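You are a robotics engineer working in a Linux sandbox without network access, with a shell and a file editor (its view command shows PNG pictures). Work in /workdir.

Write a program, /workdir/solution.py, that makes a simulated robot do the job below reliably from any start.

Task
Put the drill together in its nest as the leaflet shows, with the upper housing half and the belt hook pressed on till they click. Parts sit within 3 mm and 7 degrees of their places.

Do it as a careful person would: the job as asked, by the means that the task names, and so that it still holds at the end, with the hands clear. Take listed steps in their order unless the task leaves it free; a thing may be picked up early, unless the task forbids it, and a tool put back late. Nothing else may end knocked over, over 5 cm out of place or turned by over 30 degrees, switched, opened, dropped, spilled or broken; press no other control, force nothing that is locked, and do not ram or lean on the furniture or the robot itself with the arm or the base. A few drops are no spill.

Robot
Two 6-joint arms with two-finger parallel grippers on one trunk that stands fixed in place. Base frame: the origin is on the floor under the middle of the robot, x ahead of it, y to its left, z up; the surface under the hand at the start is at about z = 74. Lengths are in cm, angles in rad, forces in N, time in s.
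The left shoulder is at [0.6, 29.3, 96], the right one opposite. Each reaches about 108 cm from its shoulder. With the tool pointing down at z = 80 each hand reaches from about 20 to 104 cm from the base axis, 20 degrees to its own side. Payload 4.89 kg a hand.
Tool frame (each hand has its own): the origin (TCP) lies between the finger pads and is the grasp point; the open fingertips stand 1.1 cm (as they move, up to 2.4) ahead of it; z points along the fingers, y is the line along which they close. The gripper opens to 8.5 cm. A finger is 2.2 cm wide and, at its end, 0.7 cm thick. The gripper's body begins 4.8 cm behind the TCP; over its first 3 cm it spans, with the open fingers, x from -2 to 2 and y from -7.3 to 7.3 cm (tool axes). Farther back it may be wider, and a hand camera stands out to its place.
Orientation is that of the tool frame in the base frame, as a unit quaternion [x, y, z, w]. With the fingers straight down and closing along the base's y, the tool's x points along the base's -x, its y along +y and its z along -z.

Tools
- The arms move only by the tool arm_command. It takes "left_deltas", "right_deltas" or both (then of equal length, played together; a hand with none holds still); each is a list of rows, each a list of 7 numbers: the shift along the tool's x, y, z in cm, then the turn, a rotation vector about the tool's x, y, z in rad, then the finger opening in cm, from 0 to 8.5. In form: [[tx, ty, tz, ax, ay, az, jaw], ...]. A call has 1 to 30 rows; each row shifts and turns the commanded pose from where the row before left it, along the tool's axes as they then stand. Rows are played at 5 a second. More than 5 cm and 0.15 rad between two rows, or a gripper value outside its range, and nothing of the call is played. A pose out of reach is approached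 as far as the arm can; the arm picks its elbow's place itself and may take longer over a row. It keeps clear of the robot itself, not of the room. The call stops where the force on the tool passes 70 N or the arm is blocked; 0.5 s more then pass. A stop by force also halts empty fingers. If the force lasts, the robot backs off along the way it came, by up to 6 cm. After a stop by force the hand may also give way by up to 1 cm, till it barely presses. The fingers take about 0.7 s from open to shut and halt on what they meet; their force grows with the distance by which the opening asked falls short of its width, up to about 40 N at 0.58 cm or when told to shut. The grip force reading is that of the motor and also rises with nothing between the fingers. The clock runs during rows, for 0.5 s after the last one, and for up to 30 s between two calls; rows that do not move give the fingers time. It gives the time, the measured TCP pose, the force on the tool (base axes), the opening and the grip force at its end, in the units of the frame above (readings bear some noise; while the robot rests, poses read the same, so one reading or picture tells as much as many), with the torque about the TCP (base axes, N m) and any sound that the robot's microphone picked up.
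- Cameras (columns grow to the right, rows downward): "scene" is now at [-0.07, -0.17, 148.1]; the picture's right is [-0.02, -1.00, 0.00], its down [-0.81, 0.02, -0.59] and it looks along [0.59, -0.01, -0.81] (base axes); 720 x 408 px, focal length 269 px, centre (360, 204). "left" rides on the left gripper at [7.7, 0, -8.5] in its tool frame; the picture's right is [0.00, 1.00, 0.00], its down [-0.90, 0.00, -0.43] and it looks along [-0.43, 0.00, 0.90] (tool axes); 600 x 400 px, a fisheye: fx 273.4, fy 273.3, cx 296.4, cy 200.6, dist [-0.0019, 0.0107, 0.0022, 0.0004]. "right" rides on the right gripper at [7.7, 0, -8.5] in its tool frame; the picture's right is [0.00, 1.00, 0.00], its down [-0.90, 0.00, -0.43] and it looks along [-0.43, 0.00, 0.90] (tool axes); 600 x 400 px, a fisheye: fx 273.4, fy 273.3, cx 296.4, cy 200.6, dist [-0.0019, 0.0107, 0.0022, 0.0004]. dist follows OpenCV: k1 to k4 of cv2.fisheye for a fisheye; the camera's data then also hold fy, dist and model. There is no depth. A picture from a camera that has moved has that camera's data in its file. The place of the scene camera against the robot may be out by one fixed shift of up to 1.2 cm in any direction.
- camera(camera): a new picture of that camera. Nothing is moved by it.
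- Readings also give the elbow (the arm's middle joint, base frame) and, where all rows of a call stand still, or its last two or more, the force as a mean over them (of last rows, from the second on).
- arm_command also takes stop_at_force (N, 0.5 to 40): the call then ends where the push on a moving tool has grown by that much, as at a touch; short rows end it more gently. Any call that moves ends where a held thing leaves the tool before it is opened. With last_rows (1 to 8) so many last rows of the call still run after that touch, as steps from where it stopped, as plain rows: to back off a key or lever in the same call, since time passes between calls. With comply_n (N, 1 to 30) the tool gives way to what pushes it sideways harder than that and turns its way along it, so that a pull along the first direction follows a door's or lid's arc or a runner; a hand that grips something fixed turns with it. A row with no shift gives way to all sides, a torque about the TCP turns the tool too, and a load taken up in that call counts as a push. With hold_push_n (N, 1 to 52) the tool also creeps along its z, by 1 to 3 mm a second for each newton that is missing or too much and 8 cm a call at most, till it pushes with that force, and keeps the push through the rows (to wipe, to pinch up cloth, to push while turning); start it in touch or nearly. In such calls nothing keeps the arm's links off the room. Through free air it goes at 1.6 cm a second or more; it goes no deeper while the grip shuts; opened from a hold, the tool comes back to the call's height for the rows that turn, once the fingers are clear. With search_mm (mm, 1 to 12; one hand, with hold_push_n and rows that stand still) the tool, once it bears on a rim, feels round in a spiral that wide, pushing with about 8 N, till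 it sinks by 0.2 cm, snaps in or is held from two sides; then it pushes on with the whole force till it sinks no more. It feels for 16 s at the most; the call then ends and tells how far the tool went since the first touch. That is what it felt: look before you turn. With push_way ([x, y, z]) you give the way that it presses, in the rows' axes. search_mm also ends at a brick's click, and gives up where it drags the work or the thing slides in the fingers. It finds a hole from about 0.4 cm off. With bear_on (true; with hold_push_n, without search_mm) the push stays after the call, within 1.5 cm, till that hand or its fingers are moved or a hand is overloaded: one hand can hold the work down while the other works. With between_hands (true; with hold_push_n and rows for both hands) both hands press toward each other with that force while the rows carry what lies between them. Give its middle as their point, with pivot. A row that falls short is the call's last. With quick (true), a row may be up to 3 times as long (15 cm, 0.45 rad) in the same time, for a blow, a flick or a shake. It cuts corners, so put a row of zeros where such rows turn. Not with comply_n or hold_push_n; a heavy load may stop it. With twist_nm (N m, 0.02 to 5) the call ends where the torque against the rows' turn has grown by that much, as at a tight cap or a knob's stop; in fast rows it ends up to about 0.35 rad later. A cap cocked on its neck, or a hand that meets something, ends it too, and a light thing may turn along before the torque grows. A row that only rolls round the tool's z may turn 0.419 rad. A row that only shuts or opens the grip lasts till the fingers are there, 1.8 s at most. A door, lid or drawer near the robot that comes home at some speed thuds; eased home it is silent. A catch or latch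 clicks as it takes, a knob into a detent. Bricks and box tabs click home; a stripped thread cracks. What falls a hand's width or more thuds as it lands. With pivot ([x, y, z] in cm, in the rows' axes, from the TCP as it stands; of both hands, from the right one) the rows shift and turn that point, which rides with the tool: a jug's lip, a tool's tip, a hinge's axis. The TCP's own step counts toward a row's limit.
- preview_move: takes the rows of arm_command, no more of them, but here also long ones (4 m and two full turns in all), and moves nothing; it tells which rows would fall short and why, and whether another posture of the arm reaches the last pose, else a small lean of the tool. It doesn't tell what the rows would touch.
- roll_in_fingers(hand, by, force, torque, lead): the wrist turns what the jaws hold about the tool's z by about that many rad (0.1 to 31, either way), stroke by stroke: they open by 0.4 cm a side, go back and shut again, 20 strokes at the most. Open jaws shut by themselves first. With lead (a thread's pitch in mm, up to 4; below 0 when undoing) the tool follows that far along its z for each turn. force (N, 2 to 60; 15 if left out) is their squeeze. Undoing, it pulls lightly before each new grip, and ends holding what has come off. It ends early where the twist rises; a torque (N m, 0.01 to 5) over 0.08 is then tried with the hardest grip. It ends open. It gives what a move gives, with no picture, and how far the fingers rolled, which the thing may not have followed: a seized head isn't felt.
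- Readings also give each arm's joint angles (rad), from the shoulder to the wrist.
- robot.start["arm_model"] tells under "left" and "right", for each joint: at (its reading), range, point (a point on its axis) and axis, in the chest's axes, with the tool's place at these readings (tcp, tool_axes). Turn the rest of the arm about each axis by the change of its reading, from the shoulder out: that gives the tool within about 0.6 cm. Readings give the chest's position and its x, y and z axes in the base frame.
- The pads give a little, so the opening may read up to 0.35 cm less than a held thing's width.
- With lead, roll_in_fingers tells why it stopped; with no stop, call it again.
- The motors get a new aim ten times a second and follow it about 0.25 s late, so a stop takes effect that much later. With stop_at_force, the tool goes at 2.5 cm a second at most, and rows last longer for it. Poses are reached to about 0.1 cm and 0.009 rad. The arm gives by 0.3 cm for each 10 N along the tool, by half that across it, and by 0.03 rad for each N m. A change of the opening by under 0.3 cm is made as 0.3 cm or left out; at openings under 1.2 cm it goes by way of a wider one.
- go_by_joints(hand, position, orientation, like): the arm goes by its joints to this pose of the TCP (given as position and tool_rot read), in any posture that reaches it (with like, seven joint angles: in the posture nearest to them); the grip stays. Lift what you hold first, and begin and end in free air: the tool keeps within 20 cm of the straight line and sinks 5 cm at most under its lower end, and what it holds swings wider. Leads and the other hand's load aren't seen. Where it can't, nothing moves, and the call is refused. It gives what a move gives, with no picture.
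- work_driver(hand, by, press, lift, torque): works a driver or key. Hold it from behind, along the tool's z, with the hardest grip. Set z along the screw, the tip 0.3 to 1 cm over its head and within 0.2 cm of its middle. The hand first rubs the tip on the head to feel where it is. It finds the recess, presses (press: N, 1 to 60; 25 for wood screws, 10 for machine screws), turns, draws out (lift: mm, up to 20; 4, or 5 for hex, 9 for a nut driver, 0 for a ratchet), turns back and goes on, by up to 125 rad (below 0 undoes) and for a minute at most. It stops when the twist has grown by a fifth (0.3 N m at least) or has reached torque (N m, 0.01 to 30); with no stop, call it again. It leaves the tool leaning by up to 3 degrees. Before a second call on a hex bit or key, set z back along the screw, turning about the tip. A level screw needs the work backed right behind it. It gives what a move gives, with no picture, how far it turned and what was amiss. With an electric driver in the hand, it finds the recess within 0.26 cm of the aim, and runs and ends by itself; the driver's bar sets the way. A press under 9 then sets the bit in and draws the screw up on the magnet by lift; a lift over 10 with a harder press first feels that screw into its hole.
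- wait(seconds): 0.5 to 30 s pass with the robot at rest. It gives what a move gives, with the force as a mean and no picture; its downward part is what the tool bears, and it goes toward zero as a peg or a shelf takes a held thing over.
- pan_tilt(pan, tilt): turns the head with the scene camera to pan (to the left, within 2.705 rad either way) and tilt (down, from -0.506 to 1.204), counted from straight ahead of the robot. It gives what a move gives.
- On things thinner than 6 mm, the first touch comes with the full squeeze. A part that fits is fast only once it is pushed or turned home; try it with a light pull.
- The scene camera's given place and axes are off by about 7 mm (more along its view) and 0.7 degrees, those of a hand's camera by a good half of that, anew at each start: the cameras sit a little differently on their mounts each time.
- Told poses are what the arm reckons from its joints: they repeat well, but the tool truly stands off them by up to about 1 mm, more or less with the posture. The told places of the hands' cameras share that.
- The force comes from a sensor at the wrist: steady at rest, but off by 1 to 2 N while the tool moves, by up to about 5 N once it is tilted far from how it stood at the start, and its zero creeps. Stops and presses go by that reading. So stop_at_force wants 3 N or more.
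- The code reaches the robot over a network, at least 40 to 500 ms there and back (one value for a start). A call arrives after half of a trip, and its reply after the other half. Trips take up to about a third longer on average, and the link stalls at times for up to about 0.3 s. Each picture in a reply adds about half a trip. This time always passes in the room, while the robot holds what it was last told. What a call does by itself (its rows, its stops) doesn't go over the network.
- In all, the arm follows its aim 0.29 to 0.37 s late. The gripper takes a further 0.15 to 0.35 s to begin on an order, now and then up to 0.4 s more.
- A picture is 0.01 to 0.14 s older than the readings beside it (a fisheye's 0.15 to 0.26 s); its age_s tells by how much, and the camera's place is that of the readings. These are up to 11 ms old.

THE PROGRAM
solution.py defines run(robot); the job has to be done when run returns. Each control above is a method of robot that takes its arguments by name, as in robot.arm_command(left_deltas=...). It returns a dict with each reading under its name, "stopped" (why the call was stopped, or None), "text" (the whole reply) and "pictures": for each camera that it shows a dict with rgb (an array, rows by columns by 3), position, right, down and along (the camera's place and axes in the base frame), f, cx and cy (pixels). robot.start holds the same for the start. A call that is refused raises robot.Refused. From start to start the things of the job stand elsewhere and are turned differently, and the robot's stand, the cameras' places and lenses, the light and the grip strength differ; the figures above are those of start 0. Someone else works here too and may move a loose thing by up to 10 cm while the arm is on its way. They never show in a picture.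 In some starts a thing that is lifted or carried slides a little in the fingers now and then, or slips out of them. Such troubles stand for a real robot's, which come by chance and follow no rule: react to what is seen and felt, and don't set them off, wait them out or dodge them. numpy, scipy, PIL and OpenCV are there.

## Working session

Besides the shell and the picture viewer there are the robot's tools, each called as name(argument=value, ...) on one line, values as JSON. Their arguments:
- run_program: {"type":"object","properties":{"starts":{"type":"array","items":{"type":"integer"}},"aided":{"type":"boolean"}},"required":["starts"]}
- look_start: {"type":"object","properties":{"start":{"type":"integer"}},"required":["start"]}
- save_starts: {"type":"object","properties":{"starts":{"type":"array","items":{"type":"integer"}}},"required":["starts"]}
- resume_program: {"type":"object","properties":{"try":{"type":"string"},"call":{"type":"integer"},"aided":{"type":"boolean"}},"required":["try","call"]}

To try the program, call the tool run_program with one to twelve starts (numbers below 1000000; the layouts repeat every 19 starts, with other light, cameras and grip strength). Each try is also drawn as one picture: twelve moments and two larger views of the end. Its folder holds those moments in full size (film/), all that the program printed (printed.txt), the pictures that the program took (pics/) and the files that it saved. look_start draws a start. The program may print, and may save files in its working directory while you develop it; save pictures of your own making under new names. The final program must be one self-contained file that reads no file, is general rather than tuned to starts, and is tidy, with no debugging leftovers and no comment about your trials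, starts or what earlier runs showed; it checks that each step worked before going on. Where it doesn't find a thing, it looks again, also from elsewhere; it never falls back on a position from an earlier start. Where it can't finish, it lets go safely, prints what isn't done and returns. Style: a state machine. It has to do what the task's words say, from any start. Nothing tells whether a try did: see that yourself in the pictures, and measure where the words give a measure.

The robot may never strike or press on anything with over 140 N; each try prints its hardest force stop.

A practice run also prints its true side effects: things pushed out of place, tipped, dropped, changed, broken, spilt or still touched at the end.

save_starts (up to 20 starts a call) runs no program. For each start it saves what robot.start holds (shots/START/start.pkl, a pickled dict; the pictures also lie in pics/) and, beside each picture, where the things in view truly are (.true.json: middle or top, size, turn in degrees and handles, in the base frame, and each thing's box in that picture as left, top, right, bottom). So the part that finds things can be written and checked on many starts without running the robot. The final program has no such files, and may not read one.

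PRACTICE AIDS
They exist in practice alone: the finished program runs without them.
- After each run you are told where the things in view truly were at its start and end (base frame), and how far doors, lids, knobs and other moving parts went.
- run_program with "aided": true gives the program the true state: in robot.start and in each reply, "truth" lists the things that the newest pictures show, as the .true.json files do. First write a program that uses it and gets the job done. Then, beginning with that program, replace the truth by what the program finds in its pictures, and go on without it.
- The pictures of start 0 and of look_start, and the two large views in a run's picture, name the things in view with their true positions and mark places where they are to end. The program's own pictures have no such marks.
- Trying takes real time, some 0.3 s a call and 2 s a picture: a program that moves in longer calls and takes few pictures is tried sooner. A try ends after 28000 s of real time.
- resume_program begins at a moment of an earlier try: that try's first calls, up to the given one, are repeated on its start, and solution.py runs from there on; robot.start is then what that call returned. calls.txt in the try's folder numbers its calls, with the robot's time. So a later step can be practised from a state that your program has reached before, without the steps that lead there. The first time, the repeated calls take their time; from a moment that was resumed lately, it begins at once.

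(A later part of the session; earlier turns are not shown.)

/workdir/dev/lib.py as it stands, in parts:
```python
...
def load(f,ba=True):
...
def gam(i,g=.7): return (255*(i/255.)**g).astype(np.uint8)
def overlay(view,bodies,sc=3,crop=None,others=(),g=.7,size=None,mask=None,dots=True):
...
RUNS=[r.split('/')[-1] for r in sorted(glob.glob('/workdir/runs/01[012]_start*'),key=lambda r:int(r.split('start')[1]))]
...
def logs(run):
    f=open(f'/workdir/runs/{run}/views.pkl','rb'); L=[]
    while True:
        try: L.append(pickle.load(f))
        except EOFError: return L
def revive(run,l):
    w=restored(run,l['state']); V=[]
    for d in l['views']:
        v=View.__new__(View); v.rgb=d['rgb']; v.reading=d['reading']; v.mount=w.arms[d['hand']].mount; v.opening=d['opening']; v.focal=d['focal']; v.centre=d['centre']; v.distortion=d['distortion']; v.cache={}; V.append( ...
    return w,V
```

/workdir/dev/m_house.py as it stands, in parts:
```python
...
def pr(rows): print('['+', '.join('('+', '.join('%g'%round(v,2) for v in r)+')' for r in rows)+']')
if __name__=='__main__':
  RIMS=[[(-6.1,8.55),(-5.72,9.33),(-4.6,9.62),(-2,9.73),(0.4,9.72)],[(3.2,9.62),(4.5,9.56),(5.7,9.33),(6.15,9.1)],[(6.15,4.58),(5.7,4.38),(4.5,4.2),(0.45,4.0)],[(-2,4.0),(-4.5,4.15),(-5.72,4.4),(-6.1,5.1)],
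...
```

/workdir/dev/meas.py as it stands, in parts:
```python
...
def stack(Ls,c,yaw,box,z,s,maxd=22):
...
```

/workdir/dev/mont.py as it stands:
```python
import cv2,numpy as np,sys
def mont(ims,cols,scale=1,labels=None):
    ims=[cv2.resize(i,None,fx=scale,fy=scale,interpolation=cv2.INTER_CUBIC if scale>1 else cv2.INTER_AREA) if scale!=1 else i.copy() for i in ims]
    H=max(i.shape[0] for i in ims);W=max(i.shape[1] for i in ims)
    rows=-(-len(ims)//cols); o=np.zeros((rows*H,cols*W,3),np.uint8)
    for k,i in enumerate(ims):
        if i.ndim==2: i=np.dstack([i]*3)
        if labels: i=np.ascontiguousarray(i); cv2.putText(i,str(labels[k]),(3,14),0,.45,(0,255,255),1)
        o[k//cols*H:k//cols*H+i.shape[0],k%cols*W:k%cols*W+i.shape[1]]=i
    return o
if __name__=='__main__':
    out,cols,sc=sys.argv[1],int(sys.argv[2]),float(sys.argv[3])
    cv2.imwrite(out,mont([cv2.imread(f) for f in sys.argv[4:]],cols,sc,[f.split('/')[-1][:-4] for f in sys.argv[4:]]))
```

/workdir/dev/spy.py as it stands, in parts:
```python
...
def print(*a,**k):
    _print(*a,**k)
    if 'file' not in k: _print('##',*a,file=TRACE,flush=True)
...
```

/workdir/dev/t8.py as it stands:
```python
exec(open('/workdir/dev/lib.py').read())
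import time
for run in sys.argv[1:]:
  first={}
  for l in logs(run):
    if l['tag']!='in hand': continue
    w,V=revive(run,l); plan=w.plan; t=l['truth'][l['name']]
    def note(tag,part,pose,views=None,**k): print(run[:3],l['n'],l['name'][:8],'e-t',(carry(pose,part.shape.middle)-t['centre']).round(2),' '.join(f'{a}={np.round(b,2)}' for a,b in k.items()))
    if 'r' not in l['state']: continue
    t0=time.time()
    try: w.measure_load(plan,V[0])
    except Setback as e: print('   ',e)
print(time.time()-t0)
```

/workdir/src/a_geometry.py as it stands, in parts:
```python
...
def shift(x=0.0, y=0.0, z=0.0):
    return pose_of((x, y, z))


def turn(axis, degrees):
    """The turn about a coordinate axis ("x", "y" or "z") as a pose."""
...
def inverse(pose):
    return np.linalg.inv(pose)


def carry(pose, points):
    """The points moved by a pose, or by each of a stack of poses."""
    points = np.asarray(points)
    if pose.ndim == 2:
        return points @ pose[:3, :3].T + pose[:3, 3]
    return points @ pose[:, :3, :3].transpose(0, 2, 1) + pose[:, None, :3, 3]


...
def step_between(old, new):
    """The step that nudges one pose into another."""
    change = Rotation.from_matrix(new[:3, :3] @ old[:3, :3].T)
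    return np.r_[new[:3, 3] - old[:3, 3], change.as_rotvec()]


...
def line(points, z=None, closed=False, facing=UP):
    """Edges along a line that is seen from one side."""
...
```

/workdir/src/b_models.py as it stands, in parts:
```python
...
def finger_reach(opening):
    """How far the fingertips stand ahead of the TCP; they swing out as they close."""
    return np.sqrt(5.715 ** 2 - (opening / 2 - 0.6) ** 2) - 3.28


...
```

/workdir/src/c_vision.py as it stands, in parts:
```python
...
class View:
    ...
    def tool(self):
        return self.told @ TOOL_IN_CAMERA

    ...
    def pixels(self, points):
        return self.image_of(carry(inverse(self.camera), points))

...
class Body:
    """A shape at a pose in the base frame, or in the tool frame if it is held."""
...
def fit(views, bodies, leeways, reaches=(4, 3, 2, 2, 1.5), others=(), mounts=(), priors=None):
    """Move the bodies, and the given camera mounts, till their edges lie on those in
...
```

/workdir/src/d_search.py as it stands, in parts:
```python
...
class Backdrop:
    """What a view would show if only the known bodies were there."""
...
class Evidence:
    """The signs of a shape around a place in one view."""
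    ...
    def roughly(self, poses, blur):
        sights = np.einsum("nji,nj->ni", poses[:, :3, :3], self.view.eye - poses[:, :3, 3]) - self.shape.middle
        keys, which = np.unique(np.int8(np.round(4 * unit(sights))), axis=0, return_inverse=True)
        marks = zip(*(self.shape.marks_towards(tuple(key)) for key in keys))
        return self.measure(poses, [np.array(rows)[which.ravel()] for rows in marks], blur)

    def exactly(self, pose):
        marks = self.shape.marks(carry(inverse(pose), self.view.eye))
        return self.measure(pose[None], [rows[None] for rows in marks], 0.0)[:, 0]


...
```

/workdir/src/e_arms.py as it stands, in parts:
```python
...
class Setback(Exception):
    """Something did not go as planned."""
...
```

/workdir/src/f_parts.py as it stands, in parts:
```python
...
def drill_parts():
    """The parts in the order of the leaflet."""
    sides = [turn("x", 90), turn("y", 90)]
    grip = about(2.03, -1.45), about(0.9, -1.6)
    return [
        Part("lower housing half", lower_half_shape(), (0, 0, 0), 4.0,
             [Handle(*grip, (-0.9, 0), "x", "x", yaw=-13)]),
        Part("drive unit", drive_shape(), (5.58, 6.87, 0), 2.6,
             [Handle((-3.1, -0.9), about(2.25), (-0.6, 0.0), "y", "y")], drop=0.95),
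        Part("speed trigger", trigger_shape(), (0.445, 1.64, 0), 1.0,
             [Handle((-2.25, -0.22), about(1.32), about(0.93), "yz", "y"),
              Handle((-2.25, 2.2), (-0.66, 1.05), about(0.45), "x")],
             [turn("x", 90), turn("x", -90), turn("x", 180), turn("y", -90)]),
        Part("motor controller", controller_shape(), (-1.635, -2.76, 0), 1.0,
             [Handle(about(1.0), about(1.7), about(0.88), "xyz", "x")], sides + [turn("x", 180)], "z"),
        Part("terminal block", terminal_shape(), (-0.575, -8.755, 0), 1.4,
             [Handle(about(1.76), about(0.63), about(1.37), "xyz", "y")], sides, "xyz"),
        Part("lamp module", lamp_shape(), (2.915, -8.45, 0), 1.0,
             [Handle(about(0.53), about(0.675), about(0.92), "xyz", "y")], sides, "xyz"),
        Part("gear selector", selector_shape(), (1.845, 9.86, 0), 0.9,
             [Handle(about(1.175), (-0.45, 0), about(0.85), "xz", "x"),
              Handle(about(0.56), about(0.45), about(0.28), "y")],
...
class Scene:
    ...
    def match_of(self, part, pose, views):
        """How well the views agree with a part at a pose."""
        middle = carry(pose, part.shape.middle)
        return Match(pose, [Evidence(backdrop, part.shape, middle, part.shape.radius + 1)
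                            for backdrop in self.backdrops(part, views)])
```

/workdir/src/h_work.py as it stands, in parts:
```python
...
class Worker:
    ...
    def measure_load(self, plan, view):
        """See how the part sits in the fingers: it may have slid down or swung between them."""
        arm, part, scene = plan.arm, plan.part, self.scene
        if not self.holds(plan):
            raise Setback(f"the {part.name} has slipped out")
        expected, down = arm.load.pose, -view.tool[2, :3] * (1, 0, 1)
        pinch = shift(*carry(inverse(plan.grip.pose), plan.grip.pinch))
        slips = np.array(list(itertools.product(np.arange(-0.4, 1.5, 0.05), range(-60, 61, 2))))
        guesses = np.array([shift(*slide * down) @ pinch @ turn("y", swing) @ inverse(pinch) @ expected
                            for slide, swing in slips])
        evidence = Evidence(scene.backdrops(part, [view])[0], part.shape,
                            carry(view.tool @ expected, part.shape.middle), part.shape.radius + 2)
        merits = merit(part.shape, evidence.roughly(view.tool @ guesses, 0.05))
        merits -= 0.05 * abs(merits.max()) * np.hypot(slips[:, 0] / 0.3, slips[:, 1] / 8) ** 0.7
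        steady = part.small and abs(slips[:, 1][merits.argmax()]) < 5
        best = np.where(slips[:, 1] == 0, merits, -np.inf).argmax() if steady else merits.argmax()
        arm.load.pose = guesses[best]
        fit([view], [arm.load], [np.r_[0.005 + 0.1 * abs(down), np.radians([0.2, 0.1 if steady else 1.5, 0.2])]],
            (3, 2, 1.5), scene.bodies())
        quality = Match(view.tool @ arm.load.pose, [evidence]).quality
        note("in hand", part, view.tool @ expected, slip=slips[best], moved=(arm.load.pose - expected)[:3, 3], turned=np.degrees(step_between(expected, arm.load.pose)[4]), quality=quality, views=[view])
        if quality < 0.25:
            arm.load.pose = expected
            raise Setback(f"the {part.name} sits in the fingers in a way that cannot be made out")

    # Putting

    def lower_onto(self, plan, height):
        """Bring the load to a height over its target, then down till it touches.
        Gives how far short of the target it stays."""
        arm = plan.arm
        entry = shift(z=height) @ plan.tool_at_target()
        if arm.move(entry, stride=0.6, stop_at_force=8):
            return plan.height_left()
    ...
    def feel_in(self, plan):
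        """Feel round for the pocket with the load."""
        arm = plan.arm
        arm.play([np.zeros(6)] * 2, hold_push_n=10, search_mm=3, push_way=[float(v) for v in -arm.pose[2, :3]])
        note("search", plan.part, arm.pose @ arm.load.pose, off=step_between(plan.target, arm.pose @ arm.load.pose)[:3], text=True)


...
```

```bash
cd /workdir; cut -c1-200 runs/019_start19/trace.txt | grep -v "^ *[0-9]* \(measure\|relook\|choose\|entry\|survey\|grasp\)" | grep -v "STOP.*it sank"
```

```text
 31 in hand lamp slip=[-0.  0.] moved=[0.   0.   0.01] turned=0.00 quality=0.66 | e-t[ 0.06  0.06 -0.14] t0
 33 in hand lamp slip=[-0.  0.] moved=[0.   0.   0.01] turned=0.00 quality=0.88 | e-t[ 0.12 -0.04 -0.14] t1
 37 touch lamp left=-0.12 stopped=True force=[-0.1  1.   1.3]
 57 in hand lower slip=[0.05 0.  ] moved=[-0.    0.    0.03] turned=-0.43 quality=0.65 | e-t[-0.01 -0.13 -0.05] t1
 59 in hand lower slip=[-0.  0.] moved=[-0.    0.   -0.01] turned=-0.08 quality=0.54 | e-t[-0.03 -0.11 -0.04] t1
 59 base nest moved=[0.05 0.04 0.  ]
 63 touch lower left=-0.01 stopped=True force=[-0.3 -1.1  0.4]
 71 seat lower off=[-0.02 -0.05  0.02] angle=0.45 q=0.86 q2=0.86 | e-t[-0.   -0.   -0.03] t0
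## lower housing half: in place, 0.6 mm and 0.5 degrees off
 87 in hand drive slip=[0.15 2.  ] moved=[ 0.   -0.    0.16] turned=1.70 quality=0.74 | e-t[-0.12  0.05  0.03] t12
 89 in hand drive slip=[-0.  0.] moved=[-0.   -0.   -0.05] turned=-0.31 quality=0.56 | e-t[ 0.08  0.13 -0.15] t11
 89 base lower moved=[ 0.03 -0.02  0.  ] | e-t[ 0.02 -0.03 -0.05] t0
 91 touch drive left=-0.28 stopped=False force=[-0.5  0.1 -6.1]
 99 seat drive off=[-0.05 -0.02 -0.03] angle=0.24 q=0.40 q2=0.54 | e-t[0.06 0.21 0.07] t11
## drive unit: in place, 0.6 mm and 0.2 degrees off
114 in hand speed slip=[-0.  0.] moved=[-0.    0.    0.03] turned=0.00 quality=1.01 | e-t[-0.07 -0.05 -0.04] t0
116 in hand speed slip=[-0.05  0.  ] moved=[-0.    0.   -0.01] turned=0.00 quality=0.74 | e-t[ 0.03  0.   -0.01] t0
116 base lower moved=[-0.03  0.02 -0.  ] | e-t[-0.07  0.03 -0.05] t0
121 touch speed left=-0.01 stopped=True force=[-0.1  0.4  1.6]
129 seat speed off=[-0.02  0.01 -0.  ] angle=2.37 q=0.68 q2=0.67 | e-t[0.01 0.01 0.01] t0
## speed trigger: in place, 0.2 mm and 2.4 degrees off
145 in hand motor slip=[-0.  0.] moved=[0.   0.   0.02] turned=-0.00 quality=0.94 | e-t[ 0.04 -0.12  0.01] t0
147 in hand motor slip=[-0.  0.] moved=[-0.  0.  0.] turned=0.00 quality=0.83 | e-t[ 0.07 -0.09 -0.03] t2
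147 base lower moved=[ 0.02  0.01 -0.  ] | e-t[-0.06  0.03 -0.05] t0
150  t [-0.32 -0.01] [-0.3  -0.02  0.51] 1 [0.4 0.7 1.5]
153  t [-0.2  -0.01] [-0.16 -0.01  0.41] 1 [-0.5  0.4  1.1]
159  t [-0.11 -0.01] [-0.06 -0.02  0.08] 1 [0.5 0.6 1.2]
165  t [-0.03 -0.05] [-0.05 -0.02  0.08] 1 [-0.4  0.8  2. ]
170  t [0.07 0.01] [ 0.02 -0.02  0.06] 1 [0.7 0.7 1.4]
177  t [0.25 0.02] [0.22 0.   0.51] 1 [1.5 0.2 0.3]
181  t [ 0.28 -0.02] [ 0.23 -0.01  0.45] 1 [1.3 0.3 1.3]
187  t [-0.04 -0.31] [ 0.   -0.3   0.53] 1 [-0.8  0.4  1.6]
192  t [-0.  -0.2] [ 0.   -0.14  0.08] 1 [0.7 1.  2. ]
199  t [ 0.01 -0.06] [ 0.03 -0.05  0.07] 1 [0.5 1.4 1.4]
204  t [-0.01  0.1 ] [-0.01  0.02  0.22] 1 [-1.  -0.3  0.1]
210  t [-0.06  0.17] [-0.12  0.14  0.4 ] 1 [-0.6 -1.6  1.8]
216  t [0.05 0.3 ] [0.04 0.31 0.48] 1 [ 0.9 -0.4  1.4]
   NEW 221 {'the right tool went since the first touch': [0.39, 0.09, -0.43]}
221  search [ 0.26 -0.01] [ 0.28 -0.02  0.5 ] [-0.13  0.08  0.06] [-1.  -0.2  1.7] 9.1
   part-est [-0.03  0.01 -0.  ] 1 [57.3, -4.5, 78.9] [60.0, -6.2, 77.1]
   NEW 229 {'the right tool went since the first touch': [-0.47, -0.2, -0.43]}
229  search [-0.31  0.01] [-0.32  0.05  0.55] [ 0.14 -0.16  0.11] [0.4 2.1 0.9] 8.5
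   part-est [-0.02  0.01  0.01] 1 [57.1, -4.7, 78.9] [59.9, -6.3, 77.1]
   NEW 234 {'the right tool went since the first touch': [0.09, -0.44, -0.4]}
234  search [-0.02  0.31] [-0.01  0.26  0.72] [-0.11 -0.21  0.11] [0.6 1.3 1.5] 12.6
   part-est [-0.02  0.06  0.01] 1 [57.3, -4.7, 78.9] [60.0, -6.3, 77.1]
   NEW 244 {'the right tool went since the first touch': [0.29, 0.31, -0.45]}
244  search [ 0.22 -0.25] [ 0.23 -0.24  0.5 ] [-0.11  0.08  0.05] [ 0.2 -1.2  2.1] 9.7
   part-est [-0.03  0.02  0.01] 1 [57.3, -4.5, 78.9] [60.0, -6.2, 77.1]
252 touch motor left=0.10 stopped=True force=[0.3 0.5 1.9]
260 seat motor off=[0.01 0.02 0.1 ] angle=0.56 q=0.65 q2=0.65 | e-t[-0.03 -0.03  0.  ] t0
## motor controller: in place, 1.0 mm and 0.6 degrees off
276 in hand termina slip=[0.05 0.  ] moved=[0.   0.   0.04] turned=-0.00 quality=0.89 | e-t[-0.06 -0.08 -0.01] t1
278 in hand termina slip=[-0.  0.] moved=[-0.   -0.   -0.01] turned=-0.00 quality=0.71 | e-t[-0.03 -0.04 -0.07] t2
278 base lower moved=[-0.01 -0.02 -0.  ] | e-t[-0.15  0.   -0.05] t0
283 touch termina left=-0.04 stopped=True force=[0.6 0.8 1.3]
291 seat termina off=[-0.02  0.   -0.  ] angle=1.00 q=0.84 q2=0.84 | e-t[-0.05 -0.03 -0.  ] t0
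## terminal block: in place, 0.2 mm and 1.0 degrees off
304 in hand lamp slip=[-0.05  0.  ] moved=[-0.    0.   -0.04] turned=-0.00 quality=0.68 | e-t[-0.01  0.    0.04] t1
306 in hand lamp slip=[  1.1 -42. ] moved=[-0.26 -0.    0.95] turned=-41.58 quality=0.53 | e-t[-0.06 -0.05  0.07] t1
306 base lower moved=[-0.02 -0.02 -0.  ] | e-t[-0.17 -0.02 -0.05] t0
311  t [0.37 0.  ] [ 0.32 -0.03  0.67] 1 [ 1.5 -1.  -1.4]
316  t [0.46 0.01] [0.31 0.   0.52] 1 [ 2.  -1.2 -1. ]
320  t [0.57 0.01] [0.33 0.02 0.38] 1 [ 1.9 -1.5 -0.3]
323  t [0.64 0.01] [0.33 0.03 0.29] 1 [ 1.7 -1.  -1.7]
330  t [ 0.85 -0.03] [ 0.34 -0.03  0.19] 1 [ 2.3 -1.7 -0.6]
333  t [0.86 0.  ] [ 0.33 -0.02  0.14] 1 [ 2.1 -0.5 -1. ]
338  t [0.99 0.02] [0.32 0.01 0.  ] 1 [ 2.1 -0.3  0. ]
344  t [ 0.67 -0.32] [ 0.32 -0.31  0.33] 1 [ 2.2  0.1 -0.4]
347  t [ 0.71 -0.22] [ 0.32 -0.2   0.24] 1 [ 2.2 -0.9 -1. ]
352  t [ 0.69 -0.1 ] [ 0.33 -0.1   0.31] 1 [ 2.  -1.1 -1. ]
360  t [0.68 0.05] [0.33 0.1  0.26] 1 [ 2.1 -0.8 -0.8]
366  t [0.69 0.17] [-0.14  0.15 -0.14] 1 [ 2.2 -0.1 -0.8]
369  t [0.73 0.29] [-0.17  0.28 -0.1 ] 0 [ 1.8 -0.9  1. ]
   NEW 375 {'the right tool went since the first touch': [-0.01, -2.42, 0.3]}
375  search [ 0.99 -0.02] [0.32 0.   0.09] [ 2.37  0.07 -2.04] [1.8 0.2 0.5] 18.7
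   part-est [0.02 0.42 0.87] 44 [51.4, -11.8, 79.7] [60.0, -6.2, 77.1]
   NEW 383 {'the right tool went since the first touch': [0.02, -1.68, 0.7]}
383  search [ 0.36 -0.04] [ 0.34 -0.04  0.73] [ 2.1   0.   -1.25] [2.3 0.3 0.5] 18.4
   part-est [0.02 0.48 0.98] 49 [51.5, -11.0, 80.2] [60.0, -6.2, 77.1]
   NEW 390 {'the right tool went since the first touch': [0.35, -2.04, 0.51]}
390  search [0.69 0.28] [-0.26  0.3  -0.21] [ 1.65 -0.08 -1.31] [2.9 3.  4.2] 16.9
   part-est [0.01 0.38 1.12] 62 [51.5, -10.9, 80.1] [60.0, -6.2, 77.1]
   NEW 397 {'the right tool went since the first touch': [-0.19, -0.75, -0.02]}
397  search [ 0.88 -0.28] [ 0.33 -0.25  0.08] [ 0.93 -0.06 -1.2 ] [ 2.1 -0.1  0.3] 7.9
   part-est [-0.02  0.36  1.16] 62 [51.6, -10.2, 79.7] [59.9, -6.2, 77.0]
407 touch lamp left=0.44 stopped=True force=[ 1.9 -0.1 -1.3]
   NEW 408 {'the right tool went since the first touch': [-0.02, -0.54, -0.66]}
408 search lamp off=[-0.09 -0.68 -0.24] | right joints allow a turn about the tool's z of: [3.84, -2.269] the right tool went since the first touch: [-0.02, -0.54, -0.66] stopped in row 2 (right hand)
416 seat lamp off=[ 0.16 -0.05 -0.2 ] angle=12.91 q=0.18 q2=0.43 | e-t[ 0.07 -0.33 -0.4 ] t90
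## lamp module: not in place, 2.6 mm and 12.9 degrees off
429 in hand lamp slip=[0.1 0. ] moved=[0.09 0.   0.05] turned=-0.00 quality=0.67 | e-t[-0.07 -0.05  0.03] t90
431 in hand lamp slip=[-0.  0.] moved=[-0.02  0.   -0.03] turned=0.00 quality=0.99 | e-t[-0.04 -0.05 -0.04] t179
433 touch lamp left=-0.01 stopped=True force=[2.7 1.1 1.6]
452 in hand lamp slip=[-0.05  0.  ] moved=[-0.    0.   -0.05] turned=-0.00 quality=0.63 | e-t[ 0.04 -0.05 -0.08] t177
454 in hand lamp slip=[  1.25 -42.  ] moved=[-0.32  0.    1.04] turned=-41.59 quality=0.57 | e-t[ 0.04 -0.03 -0.01] t177
454 base lower moved=[-0.01 -0.02 -0.  ] | e-t[-0.17 -0.03 -0.05] t0
458 touch lamp left=0.24 stopped=True force=[ 1.8 -1.5 -0.8]
466 seat lamp off=[-0.34  0.01  0.09] angle=46.26 q=0.08 q2=0.70 | e-t[-0.05 -0.03 -0.01] t131
## lamp module: not in place, 3.6 mm and 46.3 degrees off
496 in hand lamp slip=[-0.1  0. ] moved=[-0.01  0.   -0.11] turned=0.00 quality=0.33 | e-t[0.06 0.02 0.13] t131
498 in hand lamp slip=[-0.05  0.  ] moved=[ 0.05 -0.   -0.02] turned=-0.00 quality=0.46 | e-t[ 0.06 -0.13  0.27] t178
505 touch lamp left=0.32 stopped=True force=[-0.1  0.9  0.2]
525 in hand lamp slip=[  1.1 -42. ] moved=[-0.25 -0.    0.94] turned=-41.48 quality=0.55 | e-t[-0.02  0.02 -0.04] t179
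527 in hand lamp slip=[0.6 8. ] moved=[-0.2   0.    0.49] turned=7.95 quality=0.47 | e-t[-0.05 -0.47 -0.97] t138
527 base lower moved=[-0.05 -0.01  0.  ] | e-t[-0.19 -0.03 -0.05] t0
530 touch lamp left=-0.31 stopped=False force=[ 1.8 -0.5 -0.3]
538 seat lamp off=[-0.34  0.01  0.1 ] angle=46.91 q=0.22 q2=0.71 | e-t[-0.05 -0.03  0.  ] t129
## lamp module: not in place, 3.6 mm and 46.9 degrees off
555 in hand lamp slip=[-0.  0.] moved=[ 0.   -0.    0.02] turned=-0.00 quality=0.33 | e-t[ 0.07 -0.08  0.12] t129
557 in hand lamp slip=[-0.15  0.  ] moved=[ 0.11 -0.   -0.1 ] turned=-0.00 quality=0.59 | e-t[ 0.04 -0.05  0.02] t179
563 touch lamp left=0.27 stopped=True force=[0.5 1.1 0. ]
580 in hand lamp slip=[0.05 0.  ] moved=[-0.    0.    0.07] turned=-0.00 quality=0.48 | e-t[ 0.06 -0.06 -0.01] t179
582 in hand lamp slip=[  1.3 -32. ] moved=[-0.3  -0.    1.18] turned=-32.02 quality=0.45 | e-t[-0.03 -0.01 -0.11] t179
582 base lower moved=[-0.03  0.01 -0.  ] | e-t[-0.17 -0.02 -0.05] t0
585 touch lamp left=-0.34 stopped=False force=[ 2.1 -1.5  2.4]
593 seat lamp off=[-0.4   0.04  0.09] angle=25.86 q=0.19 q2=0.77 | e-t[-0.03  0.03 -0.02] t149
## lamp module: not in place, 4.1 mm and 25.9 degrees off
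## Not done: lamp module, gear selector, reversing bar, upper housing half, belt hook.
```

```bash
cd /workdir
cat > dev/t9.py <<'EOF'
exec(open('/workdir/dev/lib.py').read())
run=sys.argv[1]; ns=list(map(int,sys.argv[2:])); ims=[]
for l in logs(run):
    if l['n'] in ns and l['tag']=='in hand':
        w,V=revive(run,l); v=V[0]; b=Body(w.plan.part.shape,l['pose'])
        c=(b.middle,2.6)
        ims+=[overlay(v,[],crop=c,size=330),overlay(v,[b,Body(b.shape,v.tool@w.plan.arm.load.pose)],crop=c,size=330)]
        print(l['n'],[(round(m.quality,2),round(m.merit,2),round(m.share,2)) for m in (w.scene.match_of(w.plan.part,p,[v]) for p in (l['pose'],v.tool@w.plan.arm.load.pose))])
cv2.imwrite('/workdir/v/a.png',mont(ims,4))
EOF
python dev/t9.py 019_start19 304 306 452 454 525 582
```

```text
304 [(np.float64(0.62), np.float64(1.74), np.float64(0.79)), (np.float64(0.68), np.float64(1.84), np.float64(0.79))]
306 [(np.float64(0.38), np.float64(0.41), np.float64(0.79)), (np.float64(0.53), np.float64(0.89), np.float64(0.95))]
452 [(np.float64(0.57), np.float64(1.61), np.float64(0.81)), (np.float64(0.63), np.float64(1.75), np.float64(0.81))]
454 [(np.float64(0.39), np.float64(0.47), np.float64(0.81)), (np.float64(0.57), np.float64(0.99), np.float64(0.97))]
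525 [(np.float64(0.5), np.float64(0.68), np.float64(0.79)), (np.float64(0.55), np.float64(0.92), np.float64(0.92))]
582 [(np.float64(0.39), np.float64(0.45), np.float64(0.81)), (np.float64(0.45), np.float64(0.59), np.float64(0.97))]
```

View /workdir/v/a.png

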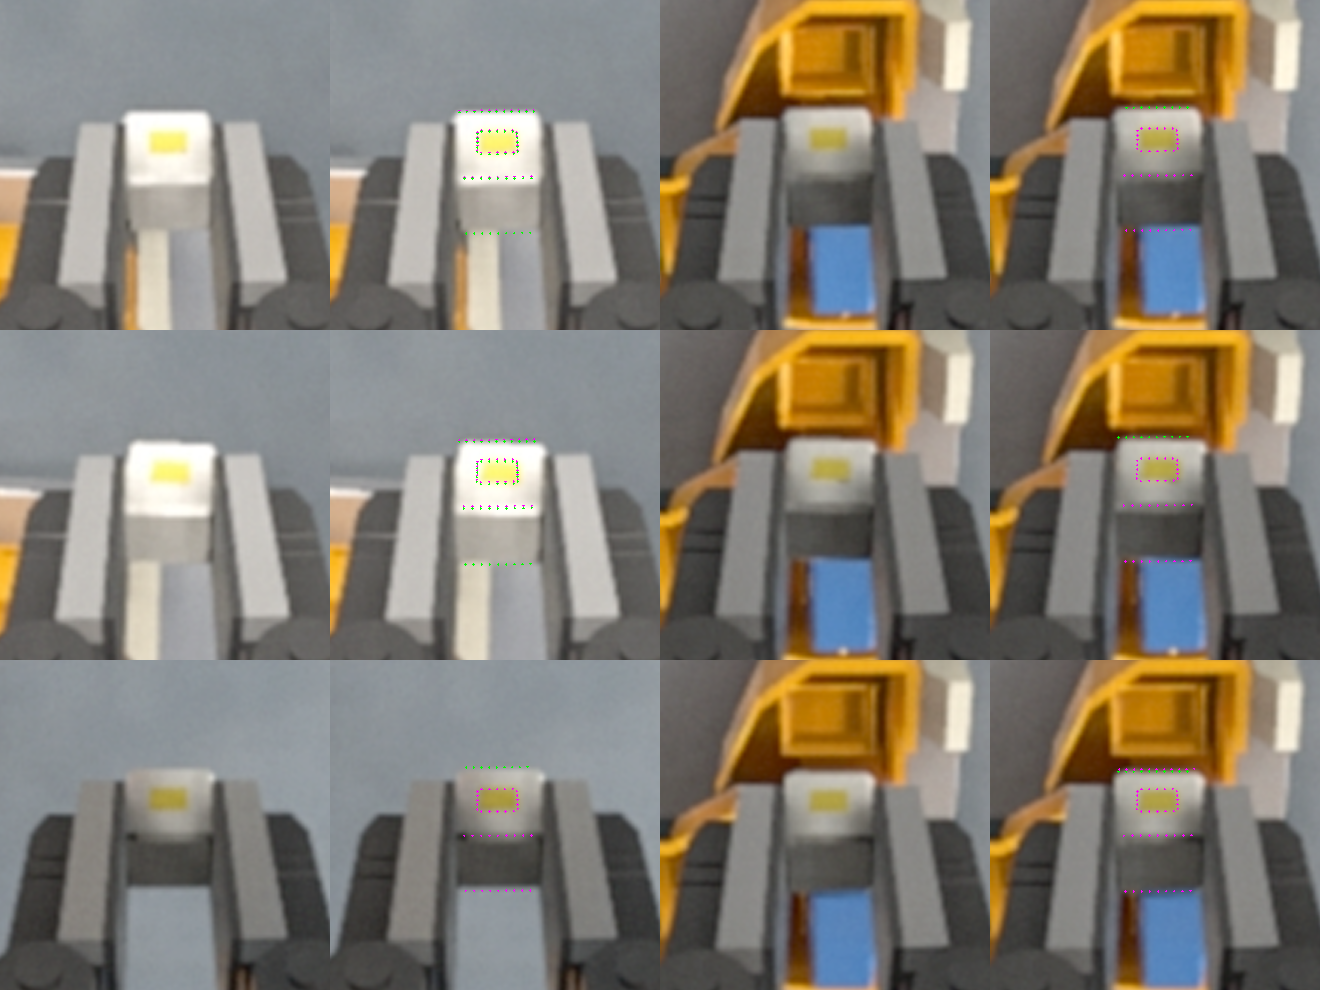

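```bash
cd /workdir && cat > dev/t10.py <<'EOF'
exec(open('/workdir/dev/lib.py').read())
def rect(v,pose,xs,ys,z,s=45):
    X,Y=np.meshgrid(np.arange(*xs,1/s),np.arange(ys[1],ys[0],-1/s)); P=carry(pose,np.stack([X,Y,X*0+z],-1).reshape(-1,3))
    px=v.pixels(P).reshape(*X.shape,2).astype(np.float32)
    im=cv2.remap(gam(v.rgb,.65)[...,::-1].copy(),px[...,0],px[...,1],cv2.INTER_CUBIC)
    for x in range(int(np.ceil(xs[0])),int(xs[1])+1):
        u=int((x-xs[0])*s); cv2.line(im,(u,0),(u,8),(0,255,255),1); cv2.putText(im,str(x),(u-5,20),0,.4,(0,255,255),1)
    for y in range(int(np.ceil(ys[0])),int(ys[1])+1):
        u=int((ys[1]-y)*s); cv2.line(im,(0,u),(8,u),(0,255,255),1); cv2.putText(im,str(y),(10,u+4),0,.4,(0,255,255),1)
    return im
if __name__=='__main__':
    ims=[]
    for l in logs('019_start19'):
        if l['tag']=='seat' and l['n'] in (71,99):
            w,V=revive('019_start19',l)
            for v in V: ims.append(rect(v,w.scene.lower.pose,(-7,10),(2.5,11),-0.2)); print(carry(inverse(w.scene.lower.pose),v.eye))
    cv2.imwrite('/workdir/v/a.png',mont(ims,2))
EOF
python dev/t10.py
```

```text
[-3.48  -6.398 17.783]
[ 0.023  7.266 17.707]
[ 1.58   0.327 20.417]
[ 5.174 14.116 20.505]
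```

View /workdir/v/a.png

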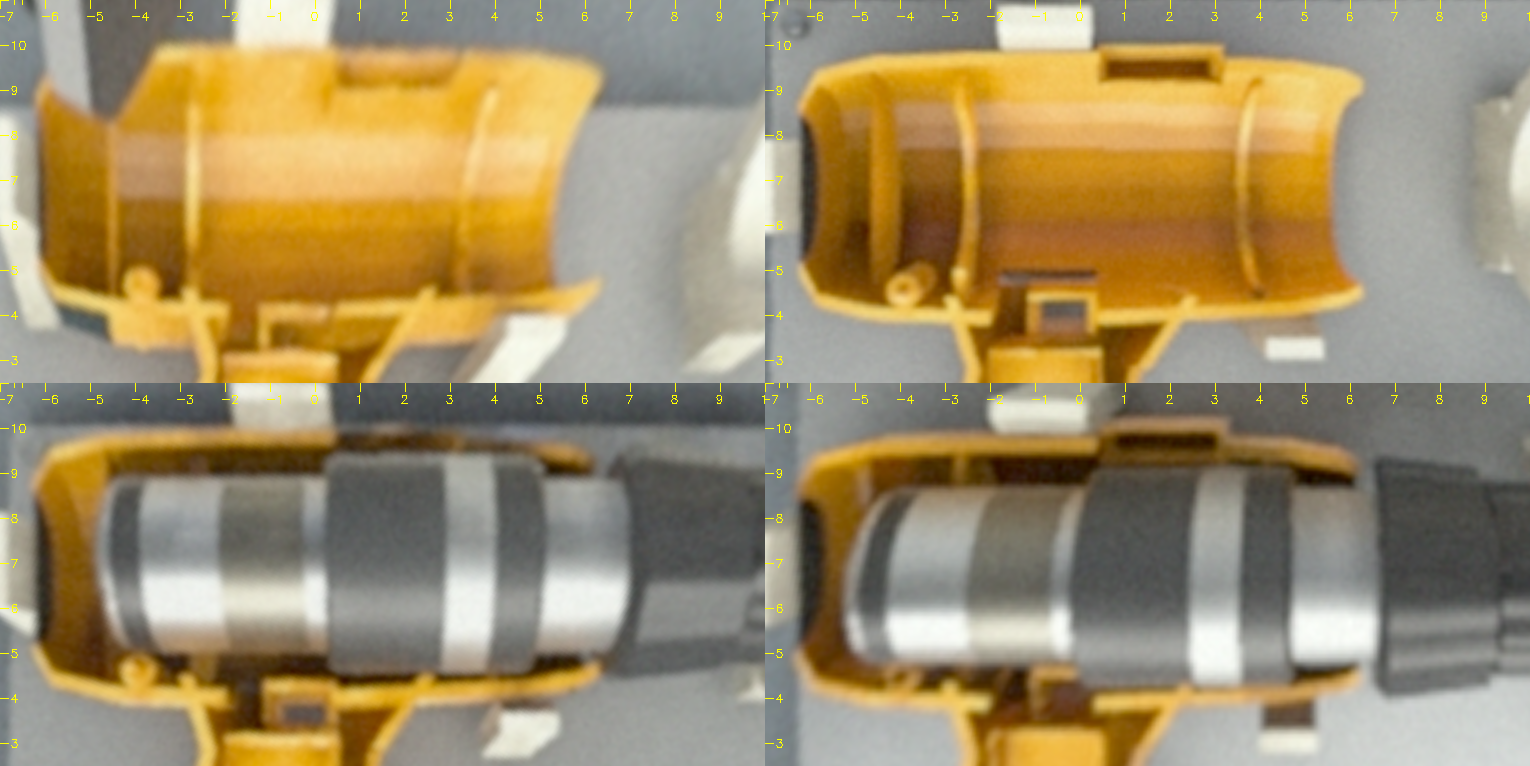

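```bash
cd /workdir && cat > dev/t7.py <<'EOF'
exec(open('/workdir/dev/lib.py').read())
for run in ('017_start0','019_start19'):
  for l in logs(run):
    if l['tag']=='seat' and 'drive unit' in l['truth']:
        w,V=revive(run,l); d=w.scene.drive
        print(l['n'],l['name'][:6],l['truth']['drive unit']['centre'],l['truth']['lower housing half']['centre'],d.middle,d.position,w.scene.lower.middle)
print(d.shape.middle,l['truth']['drive unit'],l['truth']['lower housing half'])
EOF
python dev/t7.py | head -12; cat dev/m_drive.py | head -20
```

```text
107 drive  [66.8, -11.6, 78.8] [60.0, -6.2, 77.1] [ 66.94  -11.372  78.757] [ 66.938 -11.697  78.758] [59.989 -6.183 77.083]
138 speed  [66.8, -11.6, 78.8] [60.0, -6.2, 77.1] [ 66.94  -11.372  78.757] [ 66.938 -11.697  78.758] [60.004 -6.17  77.003]
217 motor  [66.8, -11.6, 78.7] [60.0, -6.3, 77.1] [ 66.94  -11.372  78.757] [ 66.938 -11.697  78.758] [59.998 -6.281 76.944]
71 lower  [49.8, -16.3, 77.2] [59.8, -6.2, 77.1] [ 49.63  -16.221  77.045] [ 49.933 -16.337  77.072] [59.798 -6.205 77.072]
99 drive  [66.8, -11.6, 78.7] [59.9, -6.2, 77.1] [ 66.855 -11.391  78.768] [ 66.855 -11.716  78.766] [59.86  -6.183 77.048]
129 speed  [66.8, -11.6, 78.7] [59.9, -6.2, 77.1] [ 66.855 -11.391  78.768] [ 66.855 -11.716  78.766] [59.824 -6.186 77.048]
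260 motor  [66.8, -11.4, 78.7] [60.0, -6.2, 77.1] [ 66.855 -11.391  78.768] [ 66.855 -11.716  78.766] [59.857 -6.176 77.048]
291 termin [66.8, -11.4, 78.7] [60.0, -6.2, 77.1] [ 66.855 -11.391  78.768] [ 66.855 -11.716  78.766] [59.852 -6.198 77.048]
416 lamp m [66.8, -11.4, 78.7] [60.0, -6.2, 77.1] [ 66.855 -11.391  78.768] [ 66.855 -11.716  78.766] [59.843 -6.209 77.048]
466 lamp m [66.8, -11.4, 78.7] [60.0, -6.2, 77.1] [ 66.855 -11.391  78.768] [ 66.855 -11.716  78.766] [59.861 -6.22  77.048]
538 lamp m [66.8, -11.4, 78.7] [60.0, -6.2, 77.1] [ 66.855 -11.391  78.768] [ 66.855 -11.716  78.766] [59.864 -6.226 77.048]
593 lamp m [66.8, -11.4, 78.7] [60.0, -6.2, 77.1] [ 66.855 -11.391  78.768] [ 66.855 -11.716  78.766] [59.859 -6.226 77.048]
from lib import *
def make(t):
    return Shape([cone((-9.7,t['a']),(t['r0'],t['r1']),'metal'),cone((t['a'],t['b']),(t['r1'],)*2,'black'),cone((t['b'],t['c']),(t['r1'],)*2,'metal'),cone((t['c'],t['d']),(t['r1'],)*2,'olive'),
     cone((t['d'],t['e']),(t['r1'],)*2,'metal'),cone((t['e'],t['f']),(t['r2'],)*2,'black'),cone((t['f'],t['g']),(t['r2'],)*2,'metal'),cone((t['g'],t['h']),(t['r2'],)*2,'black'),
     cone((t['h'],t['i']),(t['r3'],)*2,'metal'),cone((t['i'],t['j']),(t['r4'],t['r5']),'black'),cone((t['j'],t['k']),(t['r6'],t['r7']),'black'),cone((t['k'],t['l']),(t['r8'],t['r9']),'metal')],spacing=.2,patch=2)
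th=dict(a=-9.56,b=-8.95,c=-7.37,d=-5.65,e=-5.3,f=-2.78,g=-1.82,h=-.85,i=1.0,j=3.32,k=7.8,l=8.95,r0=1.6,r1=1.8,r2=2.25,r3=1.8,r4=2.53,r5=2.15,r6=2.1,r7=2.0,r8=1.7,r9=.7)
G=[];M=[];ims=[]
for f in ('007_start6','007_start12'):
    V=[v for v in load(f) if v.tag=='drive unit']; t=V[0].truth['drive unit']
    G.append((V,Body(None,pose_of(t['centre'])@turn("z",t["yaw"])@turn("y",-2.9)),leeway(.15,.1,2,1),[])); M.append(V[0].mount)
th=fitparams(make,th,G,reaches=(3,3,2,2,1.5),sig=.15)
th=fitparams(make,th,G,reaches=(3,2,2,1.5),mounts=M)
for g in G:
    for i in (0,3,9,12): ims.append(overlay(g[0][i],[g[1]],crop=(g[1].position,11),size=480))
cv2.imwrite('v/a.png',mont(ims,4))
```

```bash
cd /workdir && cat > dev/t7.py <<'EOF'
exec(open('/workdir/dev/lib.py').read())
for i,r in enumerate(RUNS):
    V=load(r); T={}
    for v in V: T.update(v.truth)
    F=V[-1].F; d=T['drive unit']
    if abs(d['yaw']+90)<3: print(i,carry(inverse(F),d['centre']),carry(inverse(V[0].F),d['centre']),d['yaw'],d['tilt'])
EOF
python dev/t7.py
```

```text
5 [30.807  7.433  3.596] [30.681  7.494  3.665] -90.0 1
7 [30.759  7.557  3.427] [31.037  7.432  3.567] -90.0 1
```

```bash
cd /workdir && python - <<'EOF'
p='src/f_parts.py'; s=open(p).read()
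s=s.replace('(5.58, 6.87, 0)','(5.5, 6.87, -0.05)').replace('(-1.635, -2.76, 0)','(-1.635, -2.76, 0.07)').replace('drop=0.95','drop=1.0')
open(p,'w').write(s)

p='src/h_work.py'; s=open(p).read()
a=s.index('        slips = np.array('); b=s.index('    # Putting')
s=s[:a]+'''        depth = 2 * (finger_reach(plan.grip.width) - pinch[2, 3])
        slips = np.array(list(itertools.product(np.arange(-0.4, depth + 0.2, 0.05), range(-60, 61, 2))))
        guesses = np.array([shift(*slide * down) @ pinch @ turn("y", swing) @ inverse(pinch) @ expected
                            for slide, swing in slips])
        evidence = Evidence(Backdrop(view, []), part.shape,
                            carry(view.tool @ expected, part.shape.middle), part.shape.radius + 2)
        _, _, edges, length, _ = evidence.roughly(view.tool @ guesses, 0.05)
        merits = edges / (length + 1) - 0.03 * np.hypot(slips[:, 0] / 0.3, slips[:, 1] / 5) ** 0.7
        steady = part.small and abs(slips[:, 1][merits.argmax()]) < 5
        best = np.where(slips[:, 1] == 0, merits, -np.inf).argmax() if steady else merits.argmax()
        arm.load.pose = guesses[best]
        fit([view], [arm.load], [np.r_[0.005 + 0.1 * abs(down), np.radians([0.2, 0.1 if steady else 1.5, 0.2])]],
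            (3, 2, 1.5))
        _, _, edges, length, _ = evidence.exactly(view.tool @ arm.load.pose)
        note("in hand", part, view.tool @ expected, slip=slips[best], moved=(arm.load.pose - expected)[:3, 3], turned=np.degrees(step_between(expected, arm.load.pose)[4]), quality=edges / (length + 1), views=[view])
        if edges / (length + 1) < 0.15:
            arm.load.pose = expected
            raise Setback(f"the {part.name} sits in the fingers in a way that cannot be made out")

'''+s[b:]
s=s.replace("hold_push_n=10, search_mm=3","hold_push_n=8, search_mm=4")
open(p,'w').write(s)

p='dev/t8.py'; s=open(p).read()
s=s.replace("    t0=time.time()\n","    t0=time.time()\n    if run>='019': plan.arm.load.pose=inverse(V[0].tool)@l['pose']\n")
open(p,'w').write(s)
EOF
python dev/t8.py 015_start0 016_start0 017_start0 019_start19
```

```text
015 59 lower ho e-t [ 0.04 -0.04  0.02] slip=[-0.  0.] moved=[-0.   -0.   -0.02] turned=-0.04 quality=0.3400000035762787
015 63 lower ho e-t [0.02 0.   0.02] slip=[-0.  0.] moved=[-0.    0.    0.01] turned=0.04 quality=0.5400000214576721
015 91 drive un e-t [-0.51  0.23  1.27] slip=[  0.2 -48. ] moved=[-0.77 -0.    1.96] turned=-48.38 quality=0.28999999165534973
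016 89 drive un e-t [0.04 0.01 0.05] slip=[-0.  0.] moved=[0.   0.   0.02] turned=0.1 quality=0.5799999833106995
016 91 drive un e-t [-0.    0.03  0.36] slip=[0.25 2.  ] moved=[ 0.01 -0.    0.33] turned=1.76 quality=0.5400000214576721
016 112 drive un e-t [-0.02 -0.02  0.13] slip=[-0.  0.] moved=[0.   0.   0.03] turned=0.21 quality=0.550000011920929
016 114 drive un e-t [-0.05 -0.04  0.02] slip=[-0.  0.] moved=[ 0.   -0.    0.02] turned=0.17 quality=0.5699999928474426
017 90 drive un e-t [-0.04  0.05 -0.02] slip=[-0.  0.] moved=[0.   0.   0.02] turned=0.13 quality=0.5699999928474426
017 94 drive un e-t [0.07 0.16 0.01] slip=[-0.  0.] moved=[0.   0.   0.01] turned=0.04 quality=0.5600000023841858
017 124 speed tr e-t [ 0.12 -0.04  0.04] slip=[0.05 0.  ] moved=[-0.    0.    0.01] turned=0.01 quality=0.6800000071525574
017 128 speed tr e-t [ 0.17 -0.13 -0.21] slip=[-0.  0.] moved=[-0.  0.  0.] turned=-0.0 quality=0.7099999785423279
017 163 motor co e-t [ 0.08 -0.05 -0.03] slip=[-0.  0.] moved=[-0.  0.  0.] turned=0.0 quality=0.6299999952316284
017 167 motor co e-t [-0.08 -0.01  0.09] slip=[-0.  0.] moved=[-0.  0.  0.] turned=0.0 quality=0.6499999761581421
017 203 motor co e-t [ 0.19 -0.04 -0.09] slip=[-0.  0.] moved=[-0. -0.  0.] turned=-0.0 quality=0.7200000286102295
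017 207 motor co e-t [ 0.21  0.01 -0.12] slip=[-0.  0.] moved=[-0.  0.  0.] turned=-0.0 quality=0.699999988079071
017 256 terminal e-t [ 0.07 -0.05  0.03] slip=[0.05 0.  ] moved=[0.   0.   0.05] turned=0.0 quality=0.6299999952316284
017 260 terminal e-t [ 0.15 -0.03  0.02] slip=[0.05 0.  ] moved=[ 0.   -0.    0.04] turned=0.0 quality=0.6100000143051147
017 269 terminal e-t [ 0.15 -0.22  0.38] slip=[-0.15 18.  ] moved=[ 0.21  0.   -0.23] turned=18.03 quality=0.5699999928474426
019 31 lamp mod e-t [ 0.06  0.06 -0.14] slip=[  1. -34.] moved=[-0.23  0.    1.01] turned=-34.0 quality=0.6399999856948853
019 33 lamp mod e-t [ 0.12 -0.04 -0.14] slip=[-0.  0.] moved=[0.   0.   0.01] turned=0.0 quality=0.5400000214576721
019 57 lower ho e-t [-0.01 -0.13 -0.05] slip=[-0.  0.] moved=[-0.    0.    0.01] turned=-0.5 quality=0.4099999964237213
019 59 lower ho e-t [-0.03 -0.11 -0.04] slip=[-0.  0.] moved=[-0.    0.   -0.01] turned=-0.08 quality=0.38999998569488525
019 87 drive un e-t [-0.12  0.05  0.03] slip=[-0.05  0.  ] moved=[-0.01  0.    0.03] turned=0.75 quality=0.5400000214576721
019 89 drive un e-t [ 0.08  0.13 -0.15] slip=[-0.  0.] moved=[-0.   -0.   -0.05] turned=-0.31 quality=0.49000000953674316
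019 114 speed tr e-t [-0.07 -0.05 -0.04] slip=[-0.  0.] moved=[-0.    0.    0.03] turned=0.0 quality=0.6399999856948853
019 116 speed tr e-t [ 0.03  0.   -0.01] slip=[-0.  0.] moved=[-0.  0.  0.] turned=0.0 quality=0.6100000143051147
019 145 motor co e-t [ 0.04 -0.12  0.01] slip=[-0.  0.] moved=[0.   0.   0.02] turned=-0.0 quality=0.6700000166893005
019 147 motor co e-t [ 0.07 -0.09 -0.03] slip=[-0.  0.] moved=[-0.  0.  0.] turned=0.0 quality=0.7200000286102295
019 276 terminal e-t [-0.06 -0.08 -0.01] slip=[-0.05  0.  ] moved=[-0.    0.   -0.08] turned=-0.0 quality=0.5299999713897705
019 278 terminal e-t [-0.03 -0.04 -0.07] slip=[-0.  0.] moved=[-0.   -0.   -0.01] turned=-0.0 quality=0.6100000143051147
019 304 lamp mod e-t [-0.01  0.    0.04] slip=[-0.05  0.  ] moved=[-0.    0.   -0.04] turned=-0.0 quality=0.4699999988079071
019 306 lamp mod e-t [-0.06 -0.05  0.07] slip=[-0.  0.] moved=[ 0.   -0.    0.03] turned=-0.0 quality=0.550000011920929
019 429 lamp mod e-t [-0.07 -0.05  0.03] slip=[0.1 0. ] moved=[0.09 0.   0.05] turned=-0.0 quality=0.47999998927116394
019 431 lamp mod e-t [-0.04 -0.05 -0.04] slip=[-0.  0.] moved=[-0.02  0.   -0.03] turned=0.0 quality=0.6600000262260437
019 452 lamp mod e-t [ 0.04 -0.05 -0.08] slip=[-0.05  0.  ] moved=[-0.    0.   -0.05] turned=-0.0 quality=0.41999998688697815
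019 454 lamp mod e-t [ 0.04 -0.03 -0.01] slip=[-0.  0.] moved=[0.   0.   0.02] turned=-0.0 quality=0.550000011920929
019 496 lamp mod e-t [0.06 0.02 0.13] slip=[-0.1  0. ] moved=[-0.01  0.   -0.11] turned=0.0 quality=0.4300000071525574
019 498 lamp mod e-t [ 0.06 -0.13  0.27] slip=[-0.05  0.  ] moved=[ 0.05 -0.   -0.02] turned=-0.0 quality=0.4000000059604645
019 525 lamp mod e-t [-0.02  0.02 -0.04] slip=[-0.  0.] moved=[0.   0.   0.05] turned=-0.0 quality=0.550000011920929
019 527 lamp mod e-t [-0.05 -0.47 -0.97] slip=[-0.2  0. ] moved=[ 0.12 -0.   -0.16] turned=0.0 quality=0.5099999904632568
019 555 lamp mod e-t [ 0.07 -0.08  0.12] slip=[0.2 8. ] moved=[0.06 0.   0.18] turned=8.45 quality=0.6200000047683716
019 557 lamp mod e-t [ 0.04 -0.05  0.02] slip=[-0.4  6. ] moved=[ 0.32 -0.   -0.25] turned=7.0 quality=0.5
019 580 lamp mod e-t [ 0.06 -0.06 -0.01] slip=[0.05 0.  ] moved=[-0.    0.    0.07] turned=-0.0 quality=0.5400000214576721
019 582 lamp mod e-t [-0.03 -0.01 -0.11] slip=[-0.05  0.  ] moved=[ 0.    0.   -0.03] turned=-0.0 quality=0.5899999737739563
0.11744403839111328
```

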